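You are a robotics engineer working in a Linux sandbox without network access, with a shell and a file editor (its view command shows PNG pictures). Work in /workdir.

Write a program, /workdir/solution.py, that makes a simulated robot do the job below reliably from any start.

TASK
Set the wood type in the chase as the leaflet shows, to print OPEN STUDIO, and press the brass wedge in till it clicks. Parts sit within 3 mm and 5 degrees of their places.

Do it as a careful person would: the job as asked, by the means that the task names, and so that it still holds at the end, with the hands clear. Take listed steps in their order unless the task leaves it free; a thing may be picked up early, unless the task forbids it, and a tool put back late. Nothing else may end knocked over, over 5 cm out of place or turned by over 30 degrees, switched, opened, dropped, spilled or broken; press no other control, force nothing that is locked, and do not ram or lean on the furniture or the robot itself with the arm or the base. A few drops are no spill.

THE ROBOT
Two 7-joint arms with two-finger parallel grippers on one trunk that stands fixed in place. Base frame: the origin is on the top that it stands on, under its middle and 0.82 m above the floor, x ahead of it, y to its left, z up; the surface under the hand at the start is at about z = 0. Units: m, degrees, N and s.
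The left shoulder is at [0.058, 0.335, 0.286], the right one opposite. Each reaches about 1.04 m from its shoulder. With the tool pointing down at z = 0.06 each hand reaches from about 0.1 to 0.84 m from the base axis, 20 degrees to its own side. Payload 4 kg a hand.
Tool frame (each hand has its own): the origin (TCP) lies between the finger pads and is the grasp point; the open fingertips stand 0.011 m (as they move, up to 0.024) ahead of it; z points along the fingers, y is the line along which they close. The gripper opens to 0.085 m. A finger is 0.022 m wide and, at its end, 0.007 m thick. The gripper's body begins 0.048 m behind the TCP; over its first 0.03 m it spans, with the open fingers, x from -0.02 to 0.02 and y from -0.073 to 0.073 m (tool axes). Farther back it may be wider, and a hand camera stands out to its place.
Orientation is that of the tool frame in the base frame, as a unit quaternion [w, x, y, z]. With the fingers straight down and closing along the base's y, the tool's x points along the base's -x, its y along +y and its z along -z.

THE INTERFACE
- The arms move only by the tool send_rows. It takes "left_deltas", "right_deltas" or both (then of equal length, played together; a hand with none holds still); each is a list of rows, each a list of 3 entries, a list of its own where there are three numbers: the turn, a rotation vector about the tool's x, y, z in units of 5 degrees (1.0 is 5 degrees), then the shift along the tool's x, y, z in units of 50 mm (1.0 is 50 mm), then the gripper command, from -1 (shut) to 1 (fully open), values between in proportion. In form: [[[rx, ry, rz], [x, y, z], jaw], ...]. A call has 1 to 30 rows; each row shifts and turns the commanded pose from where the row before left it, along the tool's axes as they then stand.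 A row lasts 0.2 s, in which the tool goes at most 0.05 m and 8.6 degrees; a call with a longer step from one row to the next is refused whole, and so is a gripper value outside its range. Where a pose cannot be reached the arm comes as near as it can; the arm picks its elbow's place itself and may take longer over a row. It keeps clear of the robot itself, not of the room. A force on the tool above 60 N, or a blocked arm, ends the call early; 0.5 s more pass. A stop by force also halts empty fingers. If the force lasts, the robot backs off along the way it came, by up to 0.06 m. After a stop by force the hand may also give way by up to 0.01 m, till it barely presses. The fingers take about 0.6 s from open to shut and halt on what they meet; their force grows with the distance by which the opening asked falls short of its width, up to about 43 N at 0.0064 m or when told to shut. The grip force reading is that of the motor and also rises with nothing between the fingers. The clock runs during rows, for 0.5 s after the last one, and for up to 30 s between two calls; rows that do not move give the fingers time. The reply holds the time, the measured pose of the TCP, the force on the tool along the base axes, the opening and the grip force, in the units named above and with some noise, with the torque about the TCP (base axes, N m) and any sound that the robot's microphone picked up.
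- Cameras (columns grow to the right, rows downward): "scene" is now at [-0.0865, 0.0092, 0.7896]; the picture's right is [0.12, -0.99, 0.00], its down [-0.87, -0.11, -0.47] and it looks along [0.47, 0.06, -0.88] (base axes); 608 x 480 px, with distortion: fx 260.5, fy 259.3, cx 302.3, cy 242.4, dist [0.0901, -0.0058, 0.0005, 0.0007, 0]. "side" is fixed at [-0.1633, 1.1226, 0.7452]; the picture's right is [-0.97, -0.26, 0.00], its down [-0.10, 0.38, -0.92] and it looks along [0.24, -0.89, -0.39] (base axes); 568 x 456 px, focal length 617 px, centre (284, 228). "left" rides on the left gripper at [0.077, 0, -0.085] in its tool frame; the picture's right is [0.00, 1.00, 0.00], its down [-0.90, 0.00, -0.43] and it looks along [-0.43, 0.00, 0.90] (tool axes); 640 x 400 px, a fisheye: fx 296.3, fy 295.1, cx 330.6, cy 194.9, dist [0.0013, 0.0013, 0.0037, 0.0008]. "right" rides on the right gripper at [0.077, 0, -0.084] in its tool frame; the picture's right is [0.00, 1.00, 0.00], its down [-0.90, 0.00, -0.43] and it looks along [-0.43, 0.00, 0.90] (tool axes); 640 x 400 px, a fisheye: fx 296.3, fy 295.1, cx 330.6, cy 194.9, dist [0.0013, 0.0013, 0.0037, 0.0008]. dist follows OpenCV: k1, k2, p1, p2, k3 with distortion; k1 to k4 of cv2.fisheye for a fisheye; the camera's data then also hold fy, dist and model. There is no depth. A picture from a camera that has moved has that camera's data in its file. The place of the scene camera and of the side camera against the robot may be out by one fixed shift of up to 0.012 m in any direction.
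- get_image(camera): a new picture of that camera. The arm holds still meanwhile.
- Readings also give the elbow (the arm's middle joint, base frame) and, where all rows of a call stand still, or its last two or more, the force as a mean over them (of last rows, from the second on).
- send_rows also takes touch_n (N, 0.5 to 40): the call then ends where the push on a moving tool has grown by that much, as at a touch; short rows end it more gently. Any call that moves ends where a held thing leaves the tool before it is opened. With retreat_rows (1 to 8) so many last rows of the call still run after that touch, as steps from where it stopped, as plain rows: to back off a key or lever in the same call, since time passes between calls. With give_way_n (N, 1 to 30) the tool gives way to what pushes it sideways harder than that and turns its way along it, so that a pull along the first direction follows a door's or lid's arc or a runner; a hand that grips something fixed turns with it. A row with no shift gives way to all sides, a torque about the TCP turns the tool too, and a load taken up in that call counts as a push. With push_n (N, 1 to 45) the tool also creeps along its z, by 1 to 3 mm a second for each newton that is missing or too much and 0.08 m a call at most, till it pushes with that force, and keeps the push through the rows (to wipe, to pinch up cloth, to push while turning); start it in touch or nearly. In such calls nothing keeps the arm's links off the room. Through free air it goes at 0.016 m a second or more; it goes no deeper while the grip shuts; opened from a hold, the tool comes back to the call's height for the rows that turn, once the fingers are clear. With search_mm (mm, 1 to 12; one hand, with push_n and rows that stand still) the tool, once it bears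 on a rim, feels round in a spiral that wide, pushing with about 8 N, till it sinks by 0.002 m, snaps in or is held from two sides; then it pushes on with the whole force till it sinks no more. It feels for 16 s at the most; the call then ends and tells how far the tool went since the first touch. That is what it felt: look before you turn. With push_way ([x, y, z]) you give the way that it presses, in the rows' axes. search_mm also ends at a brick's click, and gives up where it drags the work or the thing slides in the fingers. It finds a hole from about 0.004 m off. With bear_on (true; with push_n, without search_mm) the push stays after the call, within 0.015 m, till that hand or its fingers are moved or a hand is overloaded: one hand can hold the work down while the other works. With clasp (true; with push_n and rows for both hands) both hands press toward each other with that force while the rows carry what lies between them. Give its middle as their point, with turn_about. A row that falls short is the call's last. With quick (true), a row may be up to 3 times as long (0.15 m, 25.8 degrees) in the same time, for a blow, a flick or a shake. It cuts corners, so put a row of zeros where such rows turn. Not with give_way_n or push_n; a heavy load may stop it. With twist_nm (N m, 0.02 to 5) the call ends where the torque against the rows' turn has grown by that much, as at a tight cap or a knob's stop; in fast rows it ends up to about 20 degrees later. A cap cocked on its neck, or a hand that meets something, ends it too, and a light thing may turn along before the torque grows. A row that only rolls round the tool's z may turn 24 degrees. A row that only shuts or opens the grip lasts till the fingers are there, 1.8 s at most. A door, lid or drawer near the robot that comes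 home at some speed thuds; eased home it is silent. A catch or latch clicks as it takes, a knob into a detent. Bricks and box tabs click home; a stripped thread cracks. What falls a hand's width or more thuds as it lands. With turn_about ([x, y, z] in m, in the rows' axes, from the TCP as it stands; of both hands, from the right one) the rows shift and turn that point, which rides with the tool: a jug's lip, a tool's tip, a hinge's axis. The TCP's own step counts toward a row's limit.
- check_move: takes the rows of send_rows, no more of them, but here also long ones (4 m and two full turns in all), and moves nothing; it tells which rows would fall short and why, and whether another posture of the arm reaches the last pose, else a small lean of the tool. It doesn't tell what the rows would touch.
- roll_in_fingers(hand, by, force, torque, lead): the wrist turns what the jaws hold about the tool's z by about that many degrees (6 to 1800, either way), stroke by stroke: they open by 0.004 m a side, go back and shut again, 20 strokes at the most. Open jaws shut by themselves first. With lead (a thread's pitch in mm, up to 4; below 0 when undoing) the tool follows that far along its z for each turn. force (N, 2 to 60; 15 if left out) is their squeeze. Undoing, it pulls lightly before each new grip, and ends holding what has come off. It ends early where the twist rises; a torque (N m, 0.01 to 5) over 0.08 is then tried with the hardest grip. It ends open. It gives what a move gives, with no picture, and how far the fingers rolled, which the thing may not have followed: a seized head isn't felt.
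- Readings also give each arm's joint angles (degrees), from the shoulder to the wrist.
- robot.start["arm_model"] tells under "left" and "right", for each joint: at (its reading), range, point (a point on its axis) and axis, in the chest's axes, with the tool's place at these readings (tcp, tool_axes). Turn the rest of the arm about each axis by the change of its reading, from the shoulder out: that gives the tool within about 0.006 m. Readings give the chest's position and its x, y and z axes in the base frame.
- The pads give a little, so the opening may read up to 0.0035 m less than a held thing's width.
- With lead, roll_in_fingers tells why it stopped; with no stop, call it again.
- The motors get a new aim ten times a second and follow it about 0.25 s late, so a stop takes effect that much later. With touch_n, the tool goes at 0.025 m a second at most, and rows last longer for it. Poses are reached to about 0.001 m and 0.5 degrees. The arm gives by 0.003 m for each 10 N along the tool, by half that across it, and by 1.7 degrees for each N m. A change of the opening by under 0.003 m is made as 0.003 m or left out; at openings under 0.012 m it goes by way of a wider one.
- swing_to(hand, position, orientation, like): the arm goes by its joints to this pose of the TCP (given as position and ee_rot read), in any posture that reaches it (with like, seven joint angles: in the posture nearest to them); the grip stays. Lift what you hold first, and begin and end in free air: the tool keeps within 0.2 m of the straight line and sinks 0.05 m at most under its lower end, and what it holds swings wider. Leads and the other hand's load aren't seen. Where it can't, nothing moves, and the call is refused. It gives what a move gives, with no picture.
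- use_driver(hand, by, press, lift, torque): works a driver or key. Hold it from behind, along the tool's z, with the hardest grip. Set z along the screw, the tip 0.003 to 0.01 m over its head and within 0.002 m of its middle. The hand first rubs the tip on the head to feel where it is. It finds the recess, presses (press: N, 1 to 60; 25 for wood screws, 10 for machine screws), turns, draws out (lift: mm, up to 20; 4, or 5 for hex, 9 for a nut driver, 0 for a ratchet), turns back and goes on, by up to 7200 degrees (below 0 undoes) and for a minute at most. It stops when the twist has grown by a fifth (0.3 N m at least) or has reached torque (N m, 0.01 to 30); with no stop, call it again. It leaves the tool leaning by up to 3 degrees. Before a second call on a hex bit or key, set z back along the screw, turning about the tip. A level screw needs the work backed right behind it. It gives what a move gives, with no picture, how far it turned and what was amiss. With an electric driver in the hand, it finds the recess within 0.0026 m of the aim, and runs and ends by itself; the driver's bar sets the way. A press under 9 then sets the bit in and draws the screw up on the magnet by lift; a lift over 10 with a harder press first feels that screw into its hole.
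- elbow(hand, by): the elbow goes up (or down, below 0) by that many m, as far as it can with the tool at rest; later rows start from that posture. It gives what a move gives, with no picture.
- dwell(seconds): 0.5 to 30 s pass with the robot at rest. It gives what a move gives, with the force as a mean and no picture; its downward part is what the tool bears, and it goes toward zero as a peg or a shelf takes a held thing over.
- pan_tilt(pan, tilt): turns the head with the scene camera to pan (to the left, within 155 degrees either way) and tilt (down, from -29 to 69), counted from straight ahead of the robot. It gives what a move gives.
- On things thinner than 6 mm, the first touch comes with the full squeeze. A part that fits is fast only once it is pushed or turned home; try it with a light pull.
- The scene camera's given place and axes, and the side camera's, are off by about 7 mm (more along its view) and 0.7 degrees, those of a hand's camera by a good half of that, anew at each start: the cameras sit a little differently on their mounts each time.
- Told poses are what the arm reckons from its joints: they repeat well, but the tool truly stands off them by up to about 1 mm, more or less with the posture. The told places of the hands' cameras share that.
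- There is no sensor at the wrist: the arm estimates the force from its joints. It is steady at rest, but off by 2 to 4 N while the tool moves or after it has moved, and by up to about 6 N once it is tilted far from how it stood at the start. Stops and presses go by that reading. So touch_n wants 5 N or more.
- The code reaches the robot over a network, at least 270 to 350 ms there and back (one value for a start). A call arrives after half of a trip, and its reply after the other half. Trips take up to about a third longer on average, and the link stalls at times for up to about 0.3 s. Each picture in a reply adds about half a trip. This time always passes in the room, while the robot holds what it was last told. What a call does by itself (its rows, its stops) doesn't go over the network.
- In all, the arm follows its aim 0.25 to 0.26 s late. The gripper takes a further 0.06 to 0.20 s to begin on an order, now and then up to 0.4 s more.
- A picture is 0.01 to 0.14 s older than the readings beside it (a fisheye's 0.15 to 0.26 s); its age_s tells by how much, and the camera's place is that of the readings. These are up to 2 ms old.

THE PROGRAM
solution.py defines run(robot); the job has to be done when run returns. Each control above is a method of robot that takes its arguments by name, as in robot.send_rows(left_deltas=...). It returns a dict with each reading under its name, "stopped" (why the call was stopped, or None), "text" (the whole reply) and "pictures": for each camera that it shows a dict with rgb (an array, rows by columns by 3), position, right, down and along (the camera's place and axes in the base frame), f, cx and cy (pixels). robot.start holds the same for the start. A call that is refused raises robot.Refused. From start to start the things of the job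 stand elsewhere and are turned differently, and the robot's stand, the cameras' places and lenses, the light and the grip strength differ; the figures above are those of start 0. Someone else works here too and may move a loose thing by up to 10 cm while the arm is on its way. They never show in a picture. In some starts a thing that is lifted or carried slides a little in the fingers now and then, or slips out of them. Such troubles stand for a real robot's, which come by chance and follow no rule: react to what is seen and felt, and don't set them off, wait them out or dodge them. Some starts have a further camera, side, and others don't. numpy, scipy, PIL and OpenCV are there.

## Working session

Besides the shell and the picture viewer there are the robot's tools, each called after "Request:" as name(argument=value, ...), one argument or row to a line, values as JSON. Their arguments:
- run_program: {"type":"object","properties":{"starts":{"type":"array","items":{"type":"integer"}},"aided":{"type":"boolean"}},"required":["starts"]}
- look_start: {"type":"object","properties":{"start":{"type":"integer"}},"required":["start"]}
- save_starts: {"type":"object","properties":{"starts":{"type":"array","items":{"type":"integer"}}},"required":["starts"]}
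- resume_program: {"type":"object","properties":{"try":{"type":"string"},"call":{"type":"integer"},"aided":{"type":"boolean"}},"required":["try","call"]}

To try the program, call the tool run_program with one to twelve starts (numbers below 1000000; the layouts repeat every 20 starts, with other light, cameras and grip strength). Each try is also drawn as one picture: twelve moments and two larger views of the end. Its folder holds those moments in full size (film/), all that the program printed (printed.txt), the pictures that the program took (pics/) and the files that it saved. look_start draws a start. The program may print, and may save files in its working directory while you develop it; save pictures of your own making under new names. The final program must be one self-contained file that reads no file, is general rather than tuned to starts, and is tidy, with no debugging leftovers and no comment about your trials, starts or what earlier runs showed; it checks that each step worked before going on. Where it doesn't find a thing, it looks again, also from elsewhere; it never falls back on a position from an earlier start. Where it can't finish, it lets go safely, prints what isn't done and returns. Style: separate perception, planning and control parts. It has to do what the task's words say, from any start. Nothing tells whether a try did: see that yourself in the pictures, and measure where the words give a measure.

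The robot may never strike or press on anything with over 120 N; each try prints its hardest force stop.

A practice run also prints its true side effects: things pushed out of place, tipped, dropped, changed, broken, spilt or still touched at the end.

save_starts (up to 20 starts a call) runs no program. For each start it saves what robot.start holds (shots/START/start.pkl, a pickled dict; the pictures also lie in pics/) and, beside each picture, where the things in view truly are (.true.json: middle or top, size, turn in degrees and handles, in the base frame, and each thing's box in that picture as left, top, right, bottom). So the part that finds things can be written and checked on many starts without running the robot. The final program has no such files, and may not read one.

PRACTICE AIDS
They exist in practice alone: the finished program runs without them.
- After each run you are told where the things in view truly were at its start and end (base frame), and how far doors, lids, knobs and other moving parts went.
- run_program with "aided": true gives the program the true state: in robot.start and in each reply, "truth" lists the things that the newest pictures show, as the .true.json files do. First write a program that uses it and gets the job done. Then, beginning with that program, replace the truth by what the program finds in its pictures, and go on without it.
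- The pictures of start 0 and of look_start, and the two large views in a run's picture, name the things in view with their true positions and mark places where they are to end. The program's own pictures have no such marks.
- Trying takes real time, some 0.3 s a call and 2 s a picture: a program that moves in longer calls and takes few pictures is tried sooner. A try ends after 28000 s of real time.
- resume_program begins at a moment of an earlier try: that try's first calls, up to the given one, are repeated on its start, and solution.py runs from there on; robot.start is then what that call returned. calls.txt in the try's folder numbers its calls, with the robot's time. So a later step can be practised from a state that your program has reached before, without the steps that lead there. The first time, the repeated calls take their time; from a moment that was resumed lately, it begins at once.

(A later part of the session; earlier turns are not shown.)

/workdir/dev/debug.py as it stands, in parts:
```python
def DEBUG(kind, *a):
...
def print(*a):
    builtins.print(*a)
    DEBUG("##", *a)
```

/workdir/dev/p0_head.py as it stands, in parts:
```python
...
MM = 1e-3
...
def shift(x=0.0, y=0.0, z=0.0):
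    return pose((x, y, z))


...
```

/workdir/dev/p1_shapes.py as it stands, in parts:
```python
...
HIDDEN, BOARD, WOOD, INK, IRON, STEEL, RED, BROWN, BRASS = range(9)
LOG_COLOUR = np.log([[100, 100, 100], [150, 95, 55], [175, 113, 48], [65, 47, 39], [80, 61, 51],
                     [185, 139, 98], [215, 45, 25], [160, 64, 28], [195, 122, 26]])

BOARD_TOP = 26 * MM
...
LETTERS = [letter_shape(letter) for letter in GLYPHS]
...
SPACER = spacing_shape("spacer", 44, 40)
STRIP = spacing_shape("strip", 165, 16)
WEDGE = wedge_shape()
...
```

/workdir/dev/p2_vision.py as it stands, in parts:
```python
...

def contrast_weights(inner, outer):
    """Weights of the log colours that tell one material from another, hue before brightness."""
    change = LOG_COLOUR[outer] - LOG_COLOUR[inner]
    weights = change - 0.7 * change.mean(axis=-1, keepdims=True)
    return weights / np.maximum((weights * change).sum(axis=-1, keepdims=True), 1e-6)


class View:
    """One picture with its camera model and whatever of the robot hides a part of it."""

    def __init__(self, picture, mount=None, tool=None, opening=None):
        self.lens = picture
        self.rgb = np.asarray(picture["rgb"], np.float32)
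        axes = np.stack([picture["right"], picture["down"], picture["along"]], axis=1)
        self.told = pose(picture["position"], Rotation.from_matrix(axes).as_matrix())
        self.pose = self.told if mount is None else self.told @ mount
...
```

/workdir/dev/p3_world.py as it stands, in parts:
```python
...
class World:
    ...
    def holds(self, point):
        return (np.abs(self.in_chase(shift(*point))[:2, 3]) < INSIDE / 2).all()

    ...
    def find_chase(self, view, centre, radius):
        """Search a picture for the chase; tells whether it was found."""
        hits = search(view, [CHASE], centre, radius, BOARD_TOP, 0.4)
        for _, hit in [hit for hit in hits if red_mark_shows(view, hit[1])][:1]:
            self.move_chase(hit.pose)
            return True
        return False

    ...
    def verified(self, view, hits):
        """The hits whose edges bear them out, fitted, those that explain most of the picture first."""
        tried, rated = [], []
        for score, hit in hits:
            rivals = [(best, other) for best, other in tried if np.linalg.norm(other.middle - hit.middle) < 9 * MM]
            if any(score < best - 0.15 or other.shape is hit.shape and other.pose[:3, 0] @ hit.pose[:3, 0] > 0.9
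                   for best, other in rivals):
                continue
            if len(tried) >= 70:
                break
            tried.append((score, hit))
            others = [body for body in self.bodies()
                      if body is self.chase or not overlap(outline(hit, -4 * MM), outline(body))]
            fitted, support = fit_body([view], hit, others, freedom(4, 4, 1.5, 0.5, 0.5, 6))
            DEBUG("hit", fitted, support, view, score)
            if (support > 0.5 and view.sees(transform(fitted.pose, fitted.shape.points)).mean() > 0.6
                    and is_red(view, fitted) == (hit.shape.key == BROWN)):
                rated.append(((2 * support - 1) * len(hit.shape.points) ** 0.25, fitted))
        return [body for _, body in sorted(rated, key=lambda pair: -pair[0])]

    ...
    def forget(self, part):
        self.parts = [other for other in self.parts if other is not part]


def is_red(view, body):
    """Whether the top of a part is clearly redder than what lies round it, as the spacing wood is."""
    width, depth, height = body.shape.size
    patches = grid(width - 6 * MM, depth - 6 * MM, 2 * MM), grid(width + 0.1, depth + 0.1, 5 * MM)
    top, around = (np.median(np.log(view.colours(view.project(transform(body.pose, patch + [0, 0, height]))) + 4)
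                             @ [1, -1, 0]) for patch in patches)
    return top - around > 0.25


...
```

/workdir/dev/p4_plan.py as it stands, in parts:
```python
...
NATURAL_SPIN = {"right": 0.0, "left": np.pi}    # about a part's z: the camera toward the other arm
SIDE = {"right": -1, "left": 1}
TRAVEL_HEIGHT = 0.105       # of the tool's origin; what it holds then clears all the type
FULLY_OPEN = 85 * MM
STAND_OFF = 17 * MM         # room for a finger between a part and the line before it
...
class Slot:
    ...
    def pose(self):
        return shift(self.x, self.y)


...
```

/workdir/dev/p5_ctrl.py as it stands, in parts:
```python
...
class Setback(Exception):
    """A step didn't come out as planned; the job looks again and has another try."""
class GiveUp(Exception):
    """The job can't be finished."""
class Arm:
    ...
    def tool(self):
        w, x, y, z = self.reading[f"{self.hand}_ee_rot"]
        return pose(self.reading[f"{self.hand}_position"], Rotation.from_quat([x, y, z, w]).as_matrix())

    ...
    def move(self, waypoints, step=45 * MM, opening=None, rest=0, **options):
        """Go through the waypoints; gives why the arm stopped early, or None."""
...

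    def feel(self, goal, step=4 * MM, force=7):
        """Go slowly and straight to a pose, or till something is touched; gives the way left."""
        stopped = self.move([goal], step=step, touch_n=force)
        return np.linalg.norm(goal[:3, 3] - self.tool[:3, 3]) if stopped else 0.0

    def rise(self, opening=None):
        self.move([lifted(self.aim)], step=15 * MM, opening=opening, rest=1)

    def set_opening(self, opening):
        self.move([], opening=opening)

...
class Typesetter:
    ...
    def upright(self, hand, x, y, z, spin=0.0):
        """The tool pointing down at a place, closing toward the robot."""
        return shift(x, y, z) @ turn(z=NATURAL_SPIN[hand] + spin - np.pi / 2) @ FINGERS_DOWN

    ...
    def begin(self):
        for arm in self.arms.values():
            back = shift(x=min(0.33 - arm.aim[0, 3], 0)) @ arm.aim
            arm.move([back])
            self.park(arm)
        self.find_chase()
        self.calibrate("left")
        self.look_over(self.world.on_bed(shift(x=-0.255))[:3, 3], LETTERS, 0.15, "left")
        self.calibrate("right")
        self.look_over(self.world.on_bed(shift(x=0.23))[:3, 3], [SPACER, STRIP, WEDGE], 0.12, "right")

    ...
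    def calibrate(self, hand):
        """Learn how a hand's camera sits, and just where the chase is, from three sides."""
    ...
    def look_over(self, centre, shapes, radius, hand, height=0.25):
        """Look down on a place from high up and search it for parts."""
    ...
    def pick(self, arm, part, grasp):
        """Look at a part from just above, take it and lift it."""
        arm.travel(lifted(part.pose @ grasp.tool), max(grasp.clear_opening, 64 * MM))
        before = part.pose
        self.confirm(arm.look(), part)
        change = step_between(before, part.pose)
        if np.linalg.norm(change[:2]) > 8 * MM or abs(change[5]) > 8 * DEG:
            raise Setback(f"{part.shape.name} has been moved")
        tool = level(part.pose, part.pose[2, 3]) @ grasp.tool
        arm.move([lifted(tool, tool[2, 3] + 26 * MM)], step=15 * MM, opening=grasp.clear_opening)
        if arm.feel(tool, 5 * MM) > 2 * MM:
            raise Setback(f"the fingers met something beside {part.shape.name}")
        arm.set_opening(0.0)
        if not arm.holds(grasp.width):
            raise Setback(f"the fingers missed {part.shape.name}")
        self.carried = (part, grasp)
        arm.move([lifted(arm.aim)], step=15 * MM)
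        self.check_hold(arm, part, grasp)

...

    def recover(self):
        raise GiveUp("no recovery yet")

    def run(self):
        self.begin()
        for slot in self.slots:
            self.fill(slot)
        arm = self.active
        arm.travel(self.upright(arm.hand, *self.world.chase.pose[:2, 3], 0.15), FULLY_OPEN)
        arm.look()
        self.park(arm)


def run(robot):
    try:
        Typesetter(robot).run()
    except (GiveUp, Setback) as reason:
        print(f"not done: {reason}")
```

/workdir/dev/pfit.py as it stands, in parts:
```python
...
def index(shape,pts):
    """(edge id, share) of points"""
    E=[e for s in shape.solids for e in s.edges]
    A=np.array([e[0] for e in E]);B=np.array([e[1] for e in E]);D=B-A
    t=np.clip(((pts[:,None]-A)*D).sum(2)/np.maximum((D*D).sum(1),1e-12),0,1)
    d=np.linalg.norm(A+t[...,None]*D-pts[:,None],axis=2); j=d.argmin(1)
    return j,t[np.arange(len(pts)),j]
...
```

View /workdir/pics/m1.png

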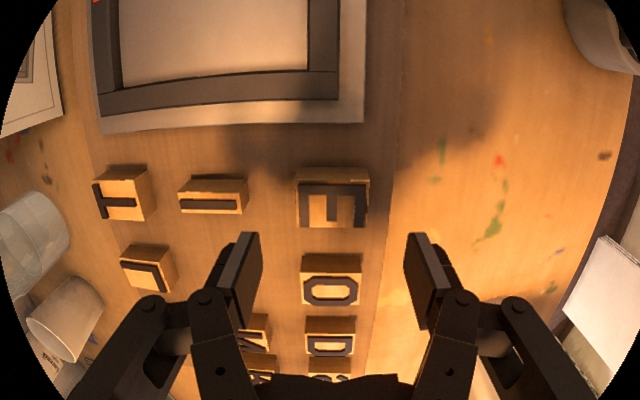

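```bash
cd /workdir/dev; python3 - <<'E'
s=open('p2_vision.py').read()
old=s[s.index("def contrast_weights("):s.index("class View")]
new='''def contrast_weights(inner, outer):
    """Weights of the log colours that tell one material from another, hue before brightness."""
    change = LOG_COLOUR[outer] - LOG_COLOUR[inner]
    weights = change - 0.7 * change.mean(axis=-1, keepdims=True)
    for material, hue in HUES.items():
        weights = np.where((np.equal(inner, material) | np.equal(outer, material))[..., None], hue, weights)
    scale = (weights * change).sum(axis=-1, keepdims=True)
    return weights * scale / np.maximum(scale ** 2, 1e-4)


'''
s=s.replace(old,new)
open('p2_vision.py','w').write(s)
s=open('p1_shapes.py').read()
s=s.replace("[160, 64, 28], [195, 122, 26]])\n","[160, 68, 28], [195, 122, 32]])\nHUES = {BRASS: [-0.3, 1.2, -0.75], BROWN: [1, -1, 0]}       # these stand out by their hue alone\n")
open('p1_shapes.py','w').write(s)
s=open('p3_world.py').read()
s=s.replace("@ [1, -1, 0]) for patch","@ HUES[BROWN]) for patch")
s=s.replace("if (support > 0.5 and view.sees","if (support > (0.35 if score > 0.8 and hit.shape is WEDGE else 0.5) and view.sees")
open('p3_world.py','w').write(s)

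s=open('p4_plan.py').read()
s=s.replace('SIDE = {"right": -1, "left": 1}\n','SIDE = {"right": -1, "left": 1}\nELBOW_UP = [-40, 10, 0, 100, 0, 70, 130]        # joint angles in degrees, the same for both arms\n')
open('p4_plan.py','w').write(s)

s=open('p5_ctrl.py').read()
s=s.replace('''    def feel(self, goal''','''    def swing(self, goal):
        """Go to a pose by the joints, so as to arrive with the elbow up and the wrist unwound."""
        x, y, z, w = Rotation.from_matrix(goal[:3, :3]).as_quat()
        try:
            self.reading = self.robot.swing_to(hand=self.hand, position=goal[:3, 3].tolist(),
                                               orientation=[w, x, y, z], like=ELBOW_UP)
        except self.robot.Refused as refusal:
            DEBUG("refused", refusal)
            return False
        DEBUG("move", self, goal, "swing")
        self.aim = self.tool
        return not self.reading["stopped"]

    def feel(self, goal''')
old=s[s.index("        for arm in self.arms.values():\n            back"):s.index("        self.find_chase()\n        self.calibrate(\"left\")")]
new='''        for arm in self.arms.values():
            arm.move([shift(0.3, arm.aim[1, 3], 0.4) @ pose(rotation=arm.aim[:3, :3])])
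        for hand, arm in self.arms.items():
            if not any(arm.swing(self.upright(hand, 0.3, y * SIDE[hand], 0.4)) for y in (0.52, 0.42, 0.6)):
                raise GiveUp(f"the {hand} arm can't take up its working posture")
'''
s=s.replace(old,new)
old=s[s.index("    def recover(self):"):s.index("    def run(self):")]
new='''    def recover(self):
        """Free the hand, lift it clear and look round the place where things went wrong."""
        arm = self.active
        place = arm.tool[:3, 3]
        if self.carried:
            part, grasp = self.carried
            self.carried = None
            if arm.opening > 3 * MM:
                raise GiveUp("holding")
            self.world.forget(part)
        arm.rise()
        view = self.look_over(place, LETTERS, 0.14, arm.hand)
        self.look_over(place, [SPACER, STRIP, WEDGE], 0.14, arm.hand)

'''
s=s.replace(old,new)
s=s.replace('''        if not arm.holds(grasp.width):
            raise Setback(f"the fingers missed''','''        if not arm.holds(grasp.width):
            arm.set_opening(grasp.clear_opening)
            self.world.forget(part)
            raise Setback(f"the fingers missed''')
open('p5_ctrl.py','w').write(s)
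E
python3 t6.py; ./build.sh
```

```text
0.94 spacer [ 378.33 -243.     26.  ] yaw 90.00 tilt 0.0
0.93 spacer [ 377.13 -243.81   26.  ] yaw 100.00 tilt 0.0
fit 0.875 [ 376.51 -243.03   25.91] yaw -87.56 tilt 0.0 True
0.95 strip [ 305.38 -333.05   26.  ] yaw 92.00 tilt 0.0
0.78 strip [ 305.28 -331.26   26.  ] yaw 96.00 tilt 0.0
fit 1.0 [ 304.59 -331.38   25.76] yaw -87.80 tilt 0.0 True
0.93 wedge [ 239.35 -333.36   26.  ] yaw 92.00 tilt 0.0
0.8 wedge [ 241.01 -331.99   26.  ] yaw 96.00 tilt 0.0
fit 0.5260115606936416 [ 238.24 -332.7    25.84] yaw -87.80 tilt 0.0 False
0.94 spacer [ 353.33 -190.     26.  ] yaw 90.00 tilt 0.0
0.92 spacer [ 353.82 -190.12   26.  ] yaw 80.00 tilt 0.0
fit 0.967032967032967 [ 352.51 -189.92   25.9 ] yaw -91.57 tilt 0.0 True
0.96 strip [ 274.29 -273.84   26.  ] yaw 88.00 tilt 0.0
0.78 strip [ 274.21 -273.63   26.  ] yaw 84.00 tilt 0.0
fit 0.9676113360323887 [ 274.47 -272.19   25.9 ] yaw -92.08 tilt 0.0 True
0.93 wedge [ 210.4  -269.61   26.  ] yaw 88.00 tilt 0.0
0.81 wedge [ 210.35 -268.93   26.  ] yaw 84.00 tilt 0.0
fit 0.5540540540540541 [ 209.93 -269.62   25.85] yaw -91.98 tilt 0.0 False
```

Request:
run_program(
  starts=[0,1,9,13],
)

```text
start 0: the program ran to its end; ended at 428 s after 297 calls; force stops 1, the hardest at 60 N; side effects: none; picture: runs/009_start0/film.png
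truly, at the start (base frame, m): type chase middle [0.29, -0.013, 0.034], turned -92.0 degrees; letter o block middle [0.298, 0.207, 0.038], turned -92.0 degrees; letter p block middle [0.375, 0.334, 0.038], turned -92.0 degrees; letter e block middle [0.223, 0.145, 0.038], turned -92.0 degrees; letter n block middle [0.3, 0.272, 0.038], turned -92.0 degrees; letter s block middle [0.231, 0.34, 0.038], turned -92.0 degrees; letter t block middle [0.367, 0.139, 0.038], turned -92.0 degrees; letter u block middle [0.372, 0.269, 0.038], turned -92.0 degrees; letter d block middle [0.228, 0.275, 0.038], turned -92.0 degrees; letter i block middle [0.295, 0.142, 0.038], turned -92.0 degrees; letter o block middle [0.226, 0.21, 0.038], turned -92.0 degrees; end spacer middle [0.353, -0.19, 0.036], turned -92.0 degrees; spacing strip middle [0.275, -0.272, 0.036], turned -92.0 degrees; locking wedge middle [0.21, -0.27, 0.037], turned -92.0 degrees; type setting leaflet middle [0.52, -0.134, 0.143], turned -91.0 degrees; filbert brush middle [0.648, 0.253, 0.144], turned 126.0 degrees
truly, at the end (base frame, m): type chase middle [0.29, -0.013, 0.034], turned -92.0 degrees; letter o block middle [0.326, -0.082, 0.042], turned -92.0 degrees; letter p block middle [0.327, -0.052, 0.042], turned -92.0 degrees; letter e block middle [0.328, -0.022, 0.042], turned -92.0 degrees; letter n block middle [0.329, 0.008, 0.042], turned -92.0 degrees; letter s block middle [0.27, -0.078, 0.042], turned -92.0 degrees; letter t block middle [0.271, -0.046, 0.042], turned -92.0 degrees; letter u block middle [0.372, 0.269, 0.038], turned -92.0 degrees; letter d block middle [0.228, 0.275, 0.038], turned -92.0 degrees; letter i block middle [0.295, 0.142, 0.038], turned -92.0 degrees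; letter o block middle [0.226, 0.21, 0.038], turned -92.0 degrees; end spacer middle [0.331, 0.046, 0.04], turned -92.0 degrees; spacing strip middle [0.301, -0.013, 0.04], turned -92.0 degrees; locking wedge middle [0.21, -0.27, 0.037], turned -92.0 degrees; type board middle [0.29, -0.013, 0.013], turned -92.0 degrees; frame parts board middle [0.334, -0.05, -0.09], turned 0.0 degrees
truly, parts that move: hair dryer power switch turns from 0 (shut) to 50 (open) degrees: -0 at the start, -0 to -0 on the way, -0 at the end
O is set
P is set
E is set
N is set
spacer is set
strip is set
S is set
not done: T would not go into its place

start 1: the program ran to its end; ended at 507 s after 303 calls; force stops 0; side effects: none; picture: runs/009_start1/film.png
truly, at the start (base frame, m): type chase middle [0.292, 0.147, 0.034], turned -89.0 degrees; letter o block middle [0.288, 0.367, 0.038], turned -89.0 degrees; letter p block middle [0.358, 0.498, 0.038], turned -89.0 degrees; letter e block middle [0.217, 0.301, 0.038], turned -89.0 degrees; letter n block middle [0.287, 0.432, 0.038], turned -89.0 degrees; letter s block middle [0.214, 0.496, 0.038], turned -89.0 degrees; letter t block middle [0.361, 0.303, 0.038], turned -89.0 degrees; letter u block middle [0.359, 0.433, 0.038], turned -89.0 degrees; letter d block middle [0.215, 0.431, 0.038], turned -89.0 degrees; letter i block middle [0.289, 0.302, 0.038], turned -89.0 degrees; letter o block middle [0.216, 0.366, 0.038], turned -89.0 degrees; end spacer middle [0.365, -0.027, 0.036], turned -89.0 degrees; spacing strip middle [0.291, -0.113, 0.036], turned -89.0 degrees; locking wedge middle [0.226, -0.114, 0.037], turned -89.0 degrees; type setting leaflet middle [0.518, 0.001, 0.143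], turned -84.0 degrees; type board middle [0.292, 0.147, 0.013], turned -89.0 degrees
truly, at the end (base frame, m): type chase middle [0.292, 0.147, 0.034], turned -89.0 degrees; letter o block middle [0.332, 0.08, 0.042], turned -89.0 degrees; letter p block middle [0.331, 0.11, 0.042], turned -89.0 degrees; letter e block middle [0.331, 0.14, 0.042], turned -89.0 degrees; letter n block middle [0.33, 0.17, 0.042], turned -89.0 degrees; letter s block middle [0.276, 0.079, 0.042], turned -89.0 degrees; letter t block middle [0.275, 0.109, 0.042], turned -89.0 degrees; letter u block middle [0.275, 0.139, 0.042], turned -89.0 degrees; letter d block middle [0.274, 0.17, 0.042], turned -90.0 degrees; letter i block middle [0.278, 0.33, 0.038], turned -95.0 degrees; letter o block middle [0.216, 0.366, 0.038], turned -89.0 degrees; end spacer middle [0.33, 0.208, 0.04], turned -89.0 degrees; spacing strip middle [0.303, 0.148, 0.04], turned -89.0 degrees; locking wedge middle [0.226, -0.114, 0.037], turned -89.0 degrees; letter l block middle [0.36, 0.368, 0.038], turned -89.0 degrees; letter r block middle [0.286, 0.497, 0.038], turned -89.0 degrees
moving O to a place within better reach
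O is set
P is set
E is set
N is set
spacer is set
strip is set
moving S to a place within better reach
S is set
T is set
U is set
moving D to a place within better reach
another try: D is not where it was
moving D to a place within better reach
D is set
another try: I is not where it was
not done: the right arm stopped on its way: the arm fell short

start 9: the program ran to its end; ended at 14 s after 6 calls; force stops 0; side effects: none; picture: runs/009_start9/film.png
truly, at the start (base frame, m): type chase middle [0.252, 0.097, 0.034], turned -92.0 degrees; letter o block middle [0.259, 0.317, 0.038], turned -92.0 degrees; letter p block middle [0.336, 0.444, 0.038], turned -92.0 degrees; letter e block middle [0.185, 0.254, 0.038], turned -92.0 degrees; letter n block middle [0.261, 0.382, 0.038], turned -92.0 degrees; letter s block middle [0.192, 0.449, 0.038], turned -92.0 degrees; letter t block middle [0.329, 0.249, 0.038], turned -92.0 degrees; letter u block middle [0.333, 0.379, 0.038], turned -92.0 degrees; letter d block middle [0.189, 0.384, 0.038], turned -92.0 degrees; letter i block middle [0.257, 0.252, 0.038], turned -92.0 degrees; letter o block middle [0.187, 0.319, 0.038], turned -92.0 degrees; end spacer middle [0.316, -0.08, 0.036], turned -92.0 degrees; spacing strip middle [0.238, -0.163, 0.036], turned -92.0 degrees; locking wedge middle [0.173, -0.161, 0.037], turned -92.0 degrees; type setting leaflet middle [0.489, -0.073, 0.143], turned -95.0 degrees; filbert brush middle [0.598, 0.353, 0.144], turned 126.0 degrees
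truly, at the end (base frame, m): type chase middle [0.252, 0.097, 0.034], turned -92.0 degrees; letter o block middle [0.259, 0.317, 0.038], turned -92.0 degrees; letter p block middle [0.336, 0.444, 0.038], turned -92.0 degrees; letter e block middle [0.185, 0.254, 0.038], turned -92.0 degrees; letter n block middle [0.261, 0.382, 0.038], turned -92.0 degrees; letter s block middle [0.192, 0.449, 0.038], turned -92.0 degrees; letter t block middle [0.329, 0.249, 0.038], turned -92.0 degrees; letter u block middle [0.333, 0.379, 0.038], turned -92.0 degrees; letter d block middle [0.189, 0.384, 0.038], turned -92.0 degrees; letter i block middle [0.257, 0.252, 0.038], turned -92.0 degrees; letter o block middle [0.187, 0.319, 0.038], turned -92.0 degrees; end spacer middle [0.316, -0.08, 0.036], turned -92.0 degrees; spacing strip middle [0.238, -0.163, 0.036], turned -92.0 degrees; locking wedge middle [0.173, -0.161, 0.037], turned -92.0 degrees; letter r block middle [0.264, 0.447, 0.038], turned -92.0 degrees; muller middle [0.423, 0.485, 0.052], turned -90.0 degrees
truly, parts that move: medium bottle pump slides from 0 (shut) to 14 (open) mm: -0 at the start, -0 to -0 on the way, -0 at the end
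not done: the left arm can't take up its working posture

start 13: the program ran to its end; ended at 13 s after 6 calls; force stops 0; side effects: none; picture: runs/009_start13/film.png
truly, at the start (base frame, m): type chase middle [0.306, 0.026, 0.034], turned -90.0 degrees; letter o block middle [0.304, 0.246, 0.038], turned -90.0 degrees; letter p block middle [0.375, 0.377, 0.038], turned -90.0 degrees; letter e block middle [0.233, 0.181, 0.038], turned -90.0 degrees; letter n block middle [0.304, 0.311, 0.038], turned -90.0 degrees; letter s block middle [0.231, 0.376, 0.038], turned -90.0 degrees; letter t block middle [0.377, 0.182, 0.038], turned -90.0 degrees; letter u block middle [0.376, 0.312, 0.038], turned -90.0 degrees; letter d block middle [0.232, 0.311, 0.038], turned -90.0 degrees; letter i block middle [0.305, 0.181, 0.038], turned -90.0 degrees; letter o block middle [0.232, 0.246, 0.038], turned -90.0 degrees; end spacer middle [0.377, -0.148, 0.036], turned -90.0 degrees; spacing strip middle [0.302, -0.234, 0.036], turned -90.0 degrees; locking wedge middle [0.237, -0.234, 0.037], turned -90.0 degrees; type setting leaflet middle [0.541, -0.061, 0.143], turned -87.0 degrees; filbert brush middle [0.648, 0.303, 0.144], turned 126.0 degrees
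truly, at the end (base frame, m): type chase middle [0.306, 0.026, 0.034], turned -90.0 degrees; letter o block middle [0.304, 0.246, 0.038], turned -90.0 degrees; letter p block middle [0.375, 0.377, 0.038], turned -90.0 degrees; letter e block middle [0.233, 0.181, 0.038], turned -90.0 degrees; letter n block middle [0.304, 0.311, 0.038], turned -90.0 degrees; letter s block middle [0.231, 0.376, 0.038], turned -90.0 degrees; letter t block middle [0.377, 0.182, 0.038], turned -90.0 degrees; letter u block middle [0.376, 0.312, 0.038], turned -90.0 degrees; letter d block middle [0.232, 0.311, 0.038], turned -90.0 degrees; letter i block middle [0.305, 0.181, 0.038], turned -90.0 degrees; letter o block middle [0.232, 0.246, 0.038], turned -90.0 degrees; end spacer middle [0.377, -0.148, 0.036], turned -90.0 degrees; spacing strip middle [0.302, -0.234, 0.036], turned -90.0 degrees; locking wedge middle [0.237, -0.234, 0.037], turned -90.0 degrees; letter r block middle [0.303, 0.376, 0.038], turned -90.0 degrees; letter l block middle [0.376, 0.247, 0.038], turned -90.0 degrees
not done: the left arm can't take up its working posture
```

```bash
cd /workdir/runs; cut -c1-330 009_start9/debug.txt; echo; awk '/## S is set/{f=1} f' 009_start0/debug.txt | grep -v '^hit\|^chase' | cut -c1-230 | head -50
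```

```text
move 1.6 r [299.5, 42.5, 400.8] e[-0.5, -0.6, 0.8] F[1.1, 0.4, -0.3] w85.1    J[54, 18, -5, 68, 2, 94, 122]
move 3.3 l [332.8, 436.0, 377.8] e[32.8, 3.6, -22.2] F[1.3, 3.3, -7.6] w85.1  stopped in row 4 (left hand): the arm was blocked; the commanded pose is now the measured one {'the left wrist leant on something, up to 43 N': '', 'hardest press of base, trunk or arm so far': '36 N', 'stops so far': 1} J[88, -36, 61, 98, 32, 101, 154
move 8.4 r [299.5, -520.0, 399.8] e[-0.5, 0.0, -0.2] F[3.0, 1.5, -0.4] w85.1 swing  {'the left wrist leant on something, up to 28 N': '', 'hardest press of base, trunk or arm so far': '36 N', 'stops so far': 1} J[-21, -2, 17, 91, 0, 90, 128]
move 9.9 l [329.6, 439.4, 377.1] e[29.6, -80.6, -22.9] F[1.0, -0.3, 0.7] w85.1 swing stopped (left hand): the arm was blocked; the commanded pose is now the measured one {'the left wrist leant on something, up to 44 N': '', 'hardest press of base, trunk or arm so far': '40 N', 'stops so far': 2} J[87, -36, 61, 98, 32, 101, 153]
move 11.4 l [324.6, 443.0, 376.3] e[24.6, 23.0, -23.7] F[0.6, -0.5, 0.9] w85.1 swing stopped (left hand): the arm was blocked (hand on something outside); the commanded pose is now the measured o {'the left wrist leant on something, up to 64 N': '', 'hardest press of base, trunk or arm so far': '61 N', 'stops so far': 3} J[86, -
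move 13.8 l [327.8, 451.2, 368.0] e[27.8, -148.8, -32.0] F[-0.1, -1.4, 2.1] w85.1 swing stopped (left hand): the arm was blocked (hand on something outside); the commanded pose is now the measured o {'the left wrist leant on something, up to 63 N': '', 'hardest press of base, trunk or arm so far': '61 N', 'stops so far': 4} J[86
## not done: the left arm can't take up its working posture

## S is set
check right every row is in reach
move 295.2 r [366.1, 140.5, 105.0] e[-0.4, 0.9, 0.0] F[-0.2, 0.3, -0.7] w63.6   {'stops so far': '1, the hardest at 60 N'} J[40, 50, -34, 77, 29, 62, 11]
move 297.1 r [368.5, 139.1, 86.9] e[0.8, -0.1, 0.2] F[1.0, -0.1, -2.1] w53.7   {'stops so far': '1, the hardest at 60 N'} J[40, 51, -33, 78, 30, 60, 11]
move 299.1 r [367.2, 139.5, 60.6] e[-0.5, 0.3, -0.1] F[0.8, -0.7, -1.6] w53.7 {'touch_n': 7}  {'stops so far': '1, the hardest at 60 N'} J[40, 53, -32, 79, 30, 57, 10]
move 300.8 r [367.4, 139.4, 60.9] e[-0.3, 0.2, 0.2] F[0.9, -0.5, -1.6] w40.1   {'stops so far': '1, the hardest at 60 N'} J[40, 53, -32, 79, 30, 56, 10]
move 302.2 r [368.0, 138.9, 105.4] e[0.3, -0.3, 0.4] F[0.0, 0.6, -3.2] w40.1   {'stops so far': '1, the hardest at 60 N'} J[39, 50, -33, 77, 28, 62, 12]
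move 304.4 r [253.9, -43.6, 105.4] e[-0.3, -0.0, 0.4] F[0.2, -0.4, -2.5] w40.1   {'stops so far': '1, the hardest at 60 N'} J[28, 28, -37, 121, 28, 39, 4]
held T [1.8, 0.1, -1.3, -0.0, -0.4, 0.0] s0.82
move 305.9 r [254.3, -42.1, 96.9] e[-0.3, -0.4, -0.8] F[0.9, -0.7, -2.1] w40.1   {'stops so far': '1, the hardest at 60 N'} J[29, 29, -36, 122, 29, 37, 3]
move 308.3 r [254.7, -41.5, 66.9] e[0.1, 0.2, -0.3] F[1.0, 1.6, -3.2] w40.1 {'touch_n': 7}  {'stops so far': '1, the hardest at 60 N'} J[32, 33, -32, 123, 33, 32, -1]
move 309.5 r [254.4, -46.7, 66.9] e[-0.0, 0.6, -0.3] F[0.3, 1.8, -1.9] w40.1 {'touch_n': 7}  {'stops so far': '1, the hardest at 60 N'} J[32, 32, -32, 124, 33, 31, 0]
move 310.5 r [254.8, -47.0, 65.3] e[0.4, 0.3, 0.0] F[0.0, 0.3, -3.2] w40.1 {'touch_n': 7}  {'stops so far': '1, the hardest at 60 N'} J[32, 33, -31, 124, 33, 31, 0]
move 312.0 r [254.7, -46.9, 65.2] e[0.3, 0.4, -0.1] F[-0.2, 0.4, -3.3] w42.8   {'stops so far': '1, the hardest at 60 N'} J[32, 33, -31, 124, 33, 31, 0]
move 313.4 r [255.0, -47.1, 87.3] e[0.6, 0.2, 0.0] F[-0.3, -0.1, -1.2] w42.8   {'stops so far': '1, the hardest at 60 N'} J[29, 30, -35, 123, 30, 35, 2]
move 315.2 r [268.1, -48.5, 95.1] e[0.1, 0.4, 0.1] F[3.6, 1.0, -1.6] w80.9   {'stops so far': '1, the hardest at 60 N'} J[41, 26, -27, 126, 41, 33, -11]
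inspect T [35.6 -33.1 -0.3] yaw -0.03 tilt 0.1
move 316.9 r [269.2, -46.9, 83.9] e[-0.1, 0.5, -0.1] F[2.0, 0.1, -1.5] w80.9   {'stops so far': '1, the hardest at 60 N'} J[42, 28, -25, 127, 43, 31, -14]
move 318.7 r [269.5, -46.9, 64.0] e[0.2, 0.5, 0.0] F[-0.3, -0.3, -1.5] w80.9 {'touch_n': 7}  {'stops so far': '1, the hardest at 60 N'} J[45, 30, -21, 128, 47, 27, -18]
move 320.9 r [288.8, -47.6, 64.5] e[-0.0, 0.4, 0.5] F[0.4, 0.1, -1.0] w80.9 {'touch_n': 7}  {'stops so far': '1, the hardest at 60 N'} J[42, 31, -22, 126, 46, 28, -14]
move 322.7 r [285.4, -47.4, 94.9] e[-0.4, 0.5, -0.1] F[0.3, 0.7, -2.7] w80.9   {'stops so far': '1, the hardest at 60 N'} J[38, 27, -27, 125, 40, 33, -8]
inspect T [34.7 -17.1 0.1] yaw 0.34 tilt 0.0
move 325.0 r [284.0, -47.2, 95.3] e[-0.2, -0.1, 0.3] F[-0.3, 0.5, -0.6] w80.9   {'stops so far': '1, the hardest at 60 N'} J[39, 27, -27, 125, 40, 33, -9]
inspect T [34.8 -17.2 0.1] yaw 0.30 tilt 0.1
move 326.8 r [284.6, -46.8, 83.7] e[-0.7, 0.3, -0.3] F[-0.4, 2.3, -2.1] w80.9   {'stops so far': '1, the hardest at 60 N'} J[40, 28, -25, 125, 42, 31, -11]
move 328.5 r [285.6, -47.4, 63.8] e[0.3, -0.3, -0.2] F[-0.9, 0.6, -1.6] w80.9 {'touch_n': 7}  {'stops so far': '1, the hardest at 60 N'} J[42, 31, -22, 126, 47, 28, -16]
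move 329.7 r [289.2, -46.7, 64.5] e[0.3, 0.5, 0.5] F[-0.4, 0.1, -0.5] w80.9 {'touch_n': 7}  {'stops so far': '1, the hardest at 60 N'} J[41, 31, -22, 126, 47, 28, -15]
move 331.5 r [285.7, -47.6, 95.4] e[-0.2, -0.5, 0.4] F[2.0, -1.0, -2.4] w80.9   {'stops so far': '1, the hardest at 60 N'} J[38, 27, -27, 124, 41, 34, -9]
inspect T [34.8 -16.9 0.1] yaw 0.05 tilt 0.1
move 333.8 r [283.6, -47.3, 94.5] e[-0.6, -0.0, -0.5] F[0.9, -0.7, -0.6] w80.9   {'stops so far': '1, the hardest at 60 N'} J[38, 27, -27, 124, 41, 34, -9]
inspect T [34.7 -16.9 0.1] yaw 0.01 tilt 0.1
move 335.6 r [285.2, -47.1, 84.5] e[-0.2, 0.0, 0.4] F[0.5, 0.9, -1.1] w80.9   {'stops so far': '1, the hardest at 60 N'} J[39, 28, -26, 125, 42, 32, -11]
move 337.1 r [285.9, -47.3, 64.7] e[0.5, -0.2, 0.6] F[0.1, 0.3, -2.1] w80.9 {'touch_n': 7}  {'stops so far': '1, the hardest at 60 N'} J[42, 31, -22, 126, 47, 28, -15]
move 338.3 r [288.4, -46.7, 65.1] e[-0.3, 0.5, 1.0] F[0.3, 0.0, -0.4] w80.9 {'touch_n': 7}  {'stops so far': '1, the hardest at 60 N'} J[42, 31, -22, 126, 47, 28, -15]
move 340.1 r [285.2, -47.1, 95.3] e[-0.5, 0.0, 0.3] F[0.4, 0.9, -1.4] w80.9   {'stops so far': '1, the hardest at 60 N'} J[38, 27, -27, 125, 41, 33, -9]
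inspect T [34.7 -17.0 0.1] yaw 0.04 tilt 0.0
move 342.4 r [284.4, -46.7, 95.4] e[-0.1, 0.3, 0.4] F[0.5, 1.0, -2.2] w80.9   {'stops so far': '1, the hardest at 60 N'} J[39, 27, -27, 124, 41, 33, -9]
inspect T [34.7 -16.9 0.2] yaw 0.07 tilt 0.1
move 344.2 r [284.8, -47.5, 84.2] e[-0.8, -0.3, 0.3] F[2.0, 0.7, -1.5] w80.9   {'stops so far': '1, the hardest at 60 N'} J[40, 28, -25, 125, 43, 31, -11]
move 346.0 r [286.2, -47.0, 64.5] e[0.6, 0.2, 0.6] F[-0.6, 1.3, -2.3] w80.9 {'touch_n': 7}  {'stops so far': '1, the hardest at 60 N'} J[42, 31, -22, 126, 47, 28, -15]
move 347.2 r [288.6, -46.6, 64.5] e[-0.3, 0.7, 0.6] F[-0.8, 1.2, -2.2] w80.9 {'touch_n': 7}  {'stops so far': '1, the hardest at 60 N'} J[42, 31, -22, 126, 47, 28, -15]
move 348.9 r [286.0, -47.1, 95.7] e[0.1, 0.1, 0.7] F[0.0, 0.0, -1.2] w80.9   {'stops so far': '1, the hardest at 60 N'} J[38, 27, -27, 124, 41, 33, -9]
inspect T [34.8 -16.9 -0.0] yaw 0.07 tilt 0.0
move 351.2 r [284.3, -47.2, 94.9] e[-0.1, 0.1, -0.1] F[2.2, 0.0, -3.0] w80.9   {'stops so far': '1, the hardest at 60 N'} J[39, 27, -27, 125, 41, 33, -9]
inspect T [34.8 -17.0 -0.0] yaw -0.03 tilt 0.1
move 353.0 r [284.7, -47.0, 84.0] e[-0.6, 0.1, 0.1] F[0.5, -0.3, -2.6] w80.9   {'stops so far': '1, the hardest at 60 N'} J[40, 28, -25, 125, 43, 31, -11]
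move 354.6 r [285.4, -46.8, 63.8] e[0.1, 0.3, -0.1] F[0.5, 0.1, -2.3] w80.9 {'touch_n': 7}  {'stops so far': '1, the hardest at 60 N'} J[42, 31, -23, 126, 48, 28, -17]
move 355.8 r [288.3, -46.7, 64.3] e[-0.5, 0.6, 0.4] F[1.3, 0.0, -1.6] w80.9 {'touch_n': 7}  {'stops so far': '1, the hardest at 60 N'} J[41, 31, -23, 126, 48, 28, -16]
move 357.6 r [285.2, -46.5, 95.5] e[-0.6, 0.7, 0.5] F[0.5, 1.8, -2.5] w80.9   {'stops so far': '1, the hardest at 60 N'} J[38, 27, -28, 124, 42, 34, -10]
inspect T [34.8 -17.1 -0.1] yaw 0.00 tilt 0.0
```

```bash
cd /workdir/runs; awk '/## U is set/{f=1} f' 009_start1/debug.txt | grep -v '^chase\|every row' | cut -c1-190 | sed 's/ tilt 0\.[0-3]//; s/{.touch_n.: 7}/T/' | head -120 | awk '/^hit/{if(n++<4)print; next}{n=0;print}'
```

```text
## U is set
## moving D to a place within better reach
move 430.7 l [214.6, 438.5, 105.1] e[-0.1, 0.3, 0.1] F[-0.5, -1.0, 0.7] w64.0    J[-92, 27, -48, 136, 9, 40, 127]
hit D [215.0 432.6 26.4] yaw -89.00 s0.82 ncc0.63
hit U [214.6 432.6 26.1] yaw -89.75 s0.73 ncc0.57
hit O [215.0 432.6 26.2] yaw 90.62 s0.91 ncc0.56
hit D [215.0 432.6 26.2] yaw 90.43 s0.76 ncc0.56
## another try: D is not where it was
move 432.8 l [214.6, 438.5, 105.1] e[-0.0, 0.2, 0.1] F[-0.4, -1.0, 0.6] w64.0    J[-92, 27, -48, 136, 9, 40, 127]
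move 434.9 l [215.8, 423.6, 250.3] e[1.2, 0.1, 0.3] F[-0.8, 1.2, -1.5] w84.8    J[-98, -23, -44, 128, -16, 69, 153]
hit D [214.6 432.3 25.9] yaw -89.71 s1.00 ncc0.80
hit R [285.5 498.8 26.0] yaw -88.74 s1.00 ncc0.77
hit O [214.7 432.2 25.9] yaw 90.27 s0.93 ncc0.74
hit D [214.6 432.1 26.0] yaw 90.20 s0.83 ncc0.68
move 437.6 l [214.9, 423.4, 250.3] e[0.3, -0.1, 0.3] F[-0.2, 1.0, -1.7] w84.8    J[-98, -23, -43, 128, -16, 69, 153]
## moving D to a place within better reach
move 441.4 l [214.9, 437.8, 104.9] e[0.3, 0.1, -0.1] F[-1.5, 0.7, 0.8] w64.0    J[-90, 27, -47, 136, 8, 40, 127]
hit D [215.2 432.5 26.2] yaw -88.96 s0.94 ncc0.66
hit D [215.2 432.5 26.2] yaw 90.02 s0.76 ncc0.60
hit O [215.2 432.5 26.2] yaw 90.31 s0.87 ncc0.59
hit U [215.1 432.6 26.2] yaw -89.60 s0.69 ncc0.59
move 443.6 l [215.3, 438.4, 81.3] e[0.2, 0.4, 0.1] F[-1.5, 0.3, 2.0] w54.1    J[-87, 31, -43, 138, 12, 34, 124]
move 445.6 l [214.9, 438.1, 55.2] e[-0.2, 0.1, -0.0] F[-1.1, 0.6, 0.5] w54.1 T   J[-83, 35, -38, 139, 16, 28, 122]
move 447.6 l [214.9, 438.1, 55.1] e[-0.2, 0.1, -0.1] F[-1.1, 0.6, 0.6] w40.0    J[-83, 35, -38, 139, 16, 28, 122]
move 449.3 l [215.3, 437.9, 105.6] e[0.2, -0.1, 0.6] F[-1.0, 1.5, -1.6] w40.0    J[-91, 27, -48, 136, 8, 40, 126]
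move 452.9 l [294.1, 9.9, 105.5] e[-0.1, -0.8, 0.5] F[-1.5, 0.9, -1.7] w40.0    J[21, 26, -28, 128, -8, 14, 52]
held D [0.5, -0.4, -0.4, 0.2, 1.0, 0.1] s0.85
move 457.0 l [295.0, 11.8, 55.5] e[0.3, 0.1, 0.7] F[-0.1, 0.1, 2.3] w40.0 T stopped in row 11 (left hand): the force on the tool changed by as much as was asked; the commanded p
move 458.4 l [294.9, 11.8, 55.4] e[-0.1, 0.0, -0.1] F[-0.3, 0.2, 1.8] w54.1    J[22, 35, -26, 131, -6, 3, 53]
move 459.9 l [295.4, 11.7, 77.8] e[0.4, -0.1, 0.3] F[-1.5, 0.9, -1.2] w54.1    J[21, 31, -28, 130, -7, 7, 53]
move 464.4 l [330.2, 560.0, 249.6] e[0.2, -0.0, -0.4] F[-1.5, 0.0, -1.2] w84.8    J[-56, 11, -18, 106, 4, 64, 126]
move 469.2 r [293.6, 5.6, 103.8] e[-1.0, 0.3, -1.2] F[-2.6, -3.0, 0.9] w64.3    J[42, 31, -18, 110, 14, 41, 22]
hit D [294.7 5.2 26.3] yaw -89.23 s0.84 ncc0.68
hit O [294.7 5.2 26.1] yaw 90.49 s0.70 ncc0.62
hit D [294.7 5.1 26.1] yaw 90.58 s0.56 ncc0.57
move 471.3 r [293.4, 5.4, 86.5] e[-1.3, 0.2, -0.2] F[-0.1, -4.1, 2.1] w54.4    J[42, 33, -18, 111, 15, 39, 22]
move 473.3 r [293.8, 5.2, 60.6] e[-0.9, -0.0, -0.1] F[-2.6, -2.3, 0.6] w54.4 T   J[44, 36, -16, 112, 16, 35, 20]
move 475.1 r [293.8, 5.4, 60.6] e[-0.9, 0.2, -0.1] F[-1.8, -1.9, 0.1] w40.0    J[44, 36, -16, 112, 16, 35, 20]
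move 476.6 r [294.1, 5.4, 105.4] e[-0.6, 0.2, 0.4] F[-1.6, -1.0, -1.2] w40.0    J[42, 31, -19, 110, 14, 42, 22]
move 478.7 r [256.4, 174.2, 104.5] e[-0.6, 0.7, -0.5] F[-2.5, -1.3, 0.0] w40.0    J[59, 44, -17, 82, 15, 56, 11]
held D [0.9, 0.0, 0.6, 0.0, -0.7, -0.1] s0.92
move 480.4 r [257.2, 173.4, 95.3] e[-0.0, -0.0, -0.2] F[1.0, -1.9, 2.5] w40.0    J[58, 45, -17, 83, 14, 54, 11]
move 483.0 r [256.5, 173.4, 64.8] e[-0.7, -0.0, -0.2] F[-0.9, -1.0, 2.0] w40.0 T   J[59, 47, -16, 85, 15, 50, 10]
move 484.3 r [256.6, 169.5, 64.5] e[-0.7, 0.2, -0.5] F[0.4, -2.7, -0.2] w40.0 T   J[59, 47, -16, 86, 15, 50, 10]
move 485.3 r [256.5, 169.9, 64.4] e[-0.8, 0.6, 1.3] F[0.2, -3.0, 2.2] w40.0 T   J[59, 47, -16, 86, 16, 50, 10]
move 487.1 r [256.5, 169.5, 62.9] e[-0.8, 0.2, -0.2] F[-1.6, -2.3, 1.8] w42.9    J[58, 47, -17, 86, 15, 49, 10]
move 488.6 r [256.9, 169.5, 84.8] e[-0.4, 0.2, -0.3] F[-0.7, -1.4, -1.6] w42.9    J[58, 45, -17, 85, 15, 52, 11]
move 490.4 r [269.7, 170.0, 94.9] e[0.1, 0.6, -0.1] F[-2.3, -3.1, 2.3] w80.0    J[66, 43, -11, 87, 22, 50, 2]
hit D [256.8 170.3 30.5] yaw -90.01 s0.76 ncc0.68
hit O [256.9 170.1 30.1] yaw 89.91 s0.72 ncc0.62
hit D [256.9 170.1 30.0] yaw 89.87 s0.65 ncc0.59
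inspect D [-23.1 -34.6 0.6] yaw -0.54
move 492.4 r [270.7, 170.0, 83.8] e[-0.1, -0.4, -0.1] F[-1.2, -0.1, 3.4] w80.0    J[66, 44, -10, 87, 22, 49, 2]
move 494.3 r [270.3, 170.7, 64.2] e[-0.5, 0.3, 0.3] F[-1.3, -0.7, -0.1] w80.0 T   J[67, 45, -10, 88, 23, 46, 1]
move 496.8 r [291.4, 170.8, 63.8] e[-0.5, 0.2, -0.1] F[-2.7, -1.4, 0.0] w80.0 T   J[64, 46, -10, 87, 23, 47, 3]
move 498.6 r [288.4, 170.2, 95.0] e[-0.5, -0.4, 0.0] F[1.8, -2.1, -1.2] w80.0    J[64, 43, -11, 86, 22, 51, 4]
hit D [274.2 170.6 30.3] yaw -89.71 s0.80 ncc0.63
hit O [274.2 170.6 30.3] yaw 90.23 s0.74 ncc0.58
hit D [274.2 170.5 30.2] yaw 90.21 s0.66 ncc0.55
inspect D [-23.1 -17.1 0.3] yaw -0.22
## D is set
move 502.0 r [289.0, 308.8, 104.7] e[-0.1, -0.2, -0.3] F[-1.2, -1.1, 0.2] w64.0    J[66, 63, -16, 40, 15, 78, 14]
## another try: I is not where it was
move 503.9 r [289.3, 308.6, 104.8] e[0.2, -0.4, -0.2] F[-1.2, -1.2, 0.1] w64.0    J[65, 63, -16, 41, 15, 78, 14]
move 506.7 r [288.5, 321.7, 231.4] e[-0.5, -2.1, -18.6] F[-1.4, -1.4, 0.7] w84.8    J[70, 69, -14, 1, 14, 109, 19]
## not done: the right arm stopped on its way: the arm fell short
```

```bash
cd /workdir; head -4 runs/009_start0/debug.txt | cut -c1-330; head -6 runs/009_start13/debug.txt | cut -c1-330; ls shots/*/pics/*side.png | tr '\n' ' '; python3 -c "
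from PIL import Image
import glob
fs=['shots/0/pics/000_side.png','shots/9/pics/000_scene.png']
fs=[glob.glob('shots/0/pics/*side.png')[0],glob.glob('shots/9/pics/*scene.png')[0]]+glob.glob('shots/9/pics/*side.png')+glob.glob('shots/13/pics/*side.png')+glob.glob('shots/13/pics/*scene.png')
o=Image.new('RGB',(1216,960))
for i,x in enumerate(fs[:4]): o.paste(Image.open(x),((i%2)*608,(i//2)*480))
o.save('pics/m1.png'); print(fs)"
```

```text
move 1.8 r [299.3, -123.1, 400.3] e[-0.7, -0.4, 0.3] F[0.1, -0.5, -0.4] w85.3    J[2, 2, -40, 88, 1, 90, 138]
move 3.2 l [423.1, 247.9, 339.2] e[123.1, 0.6, -60.8] F[0.2, 0.8, 1.5] w85.3  stopped in row 3 (left hand): the force on the tool passed its limit at 60 N (the readings are from after the  {'the left forearm leant on something, up to 14 N': '', 'stops so far': '1, the hardest at 60 N'} J[-23, 12, -44, 90, 9, 81, 158]
move 6.0 r [299.8, -520.1, 400.2] e[-0.2, -0.1, 0.2] F[0.0, -0.4, -1.0] w85.3 swing  {'the left forearm leant on something, up to 7 N': '', 'stops so far': '1, the hardest at 60 N'} J[-37, -1, 2, 91, 0, 90, 129]
move 9.0 l [299.3, 520.0, 400.1] e[-0.7, 0.0, 0.1] F[1.0, 0.6, -1.2] w85.3 swing  {'the left forearm leant on something, up to 23 N': '', 'stops so far': '1, the hardest at 60 N'} J[-45, -1, -6, 91, 0, 90, 129]
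move 1.8 r [299.3, -95.0, 399.8] e[-0.7, -0.3, -0.2] F[1.6, 0.7, 0.2] w85.1    J[12, 4, -35, 86, 3, 90, 133]
move 4.3 l [357.6, 291.4, 345.8] e[57.6, -1.4, -54.2] F[0.9, -0.1, 0.4] w85.1  stopped in row 5 (left hand): the arm was blocked; the commanded pose is now the measured one {'the left wrist leant on something, up to 32 N': '', 'stops so far': 1} J[119, -40, 63, 102, 35, 97, 122]
move 7.6 r [299.6, -519.9, 400.3] e[-0.4, 0.1, 0.3] F[1.2, 0.4, -0.2] w85.1 swing  {'stops so far': 1} J[-31, -1, 8, 91, 0, 91, 129]
move 9.5 l [352.4, 307.9, 352.8] e[52.4, -212.1, -47.2] F[1.4, -1.6, -1.3] w85.1 swing stopped (left hand): the arm was blocked (forearm on something outside); the commanded pose is now the measure {'the left forearm leant on something, up to 58 N': '', 'hardest press of base, trunk or arm so far': '47 N', 'stops so far': 2} J[1
move 11.0 l [349.2, 312.4, 351.8] e[49.2, -107.6, -48.2] F[3.2, -1.5, -1.9] w85.1 swing stopped (left hand): the arm was blocked (forearm on something outside); the commanded pose is now the measure {'the left forearm leant on something, up to 45 N': '', 'hardest press of base, trunk or arm so far': '47 N', 'stops so far': 3} J[
move 12.6 l [345.7, 319.0, 351.5] e[45.7, -281.0, -48.5] F[2.1, -1.9, -1.5] w85.1 swing stopped (left hand): the arm was blocked (forearm on something outside); the commanded pose is now the measure {'the left forearm leant on something, up to 51 N': '', 'hardest press of base, trunk or arm so far': '47 N', 'stops so far': 4} J[
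shots/0/pics/000_side.png shots/1/pics/000_side.png shots/10/pics/000_side.png shots/11/pics/000_side.png shots/12/pics/000_side.png shots/13/pics/000_side.png shots/14/pics/000_side.png shots/15/pics/000_side.png shots/16/pics/000_side.png shots/17/pics/000_side.png shots/18/pics/000_side.png shots/19/pics/000_side.png shots/2/pics/000_side.png shots/3/pics/000_side.png shots/4/pics/000_side.png shots/5/pics/000_side.png shots/6/pics/000_side.png shots/7/pics/000_side.png shots/8/pics/000_side.png shots/9/pics/000_side.png ['shots/0/pics/000_side.png', 'shots/9/pics/000_scene.png', 'shots/9/pics/000_side.png', 'shots/13/pics/000_side.png', 'shots/13/pics/000_scene.png']
```

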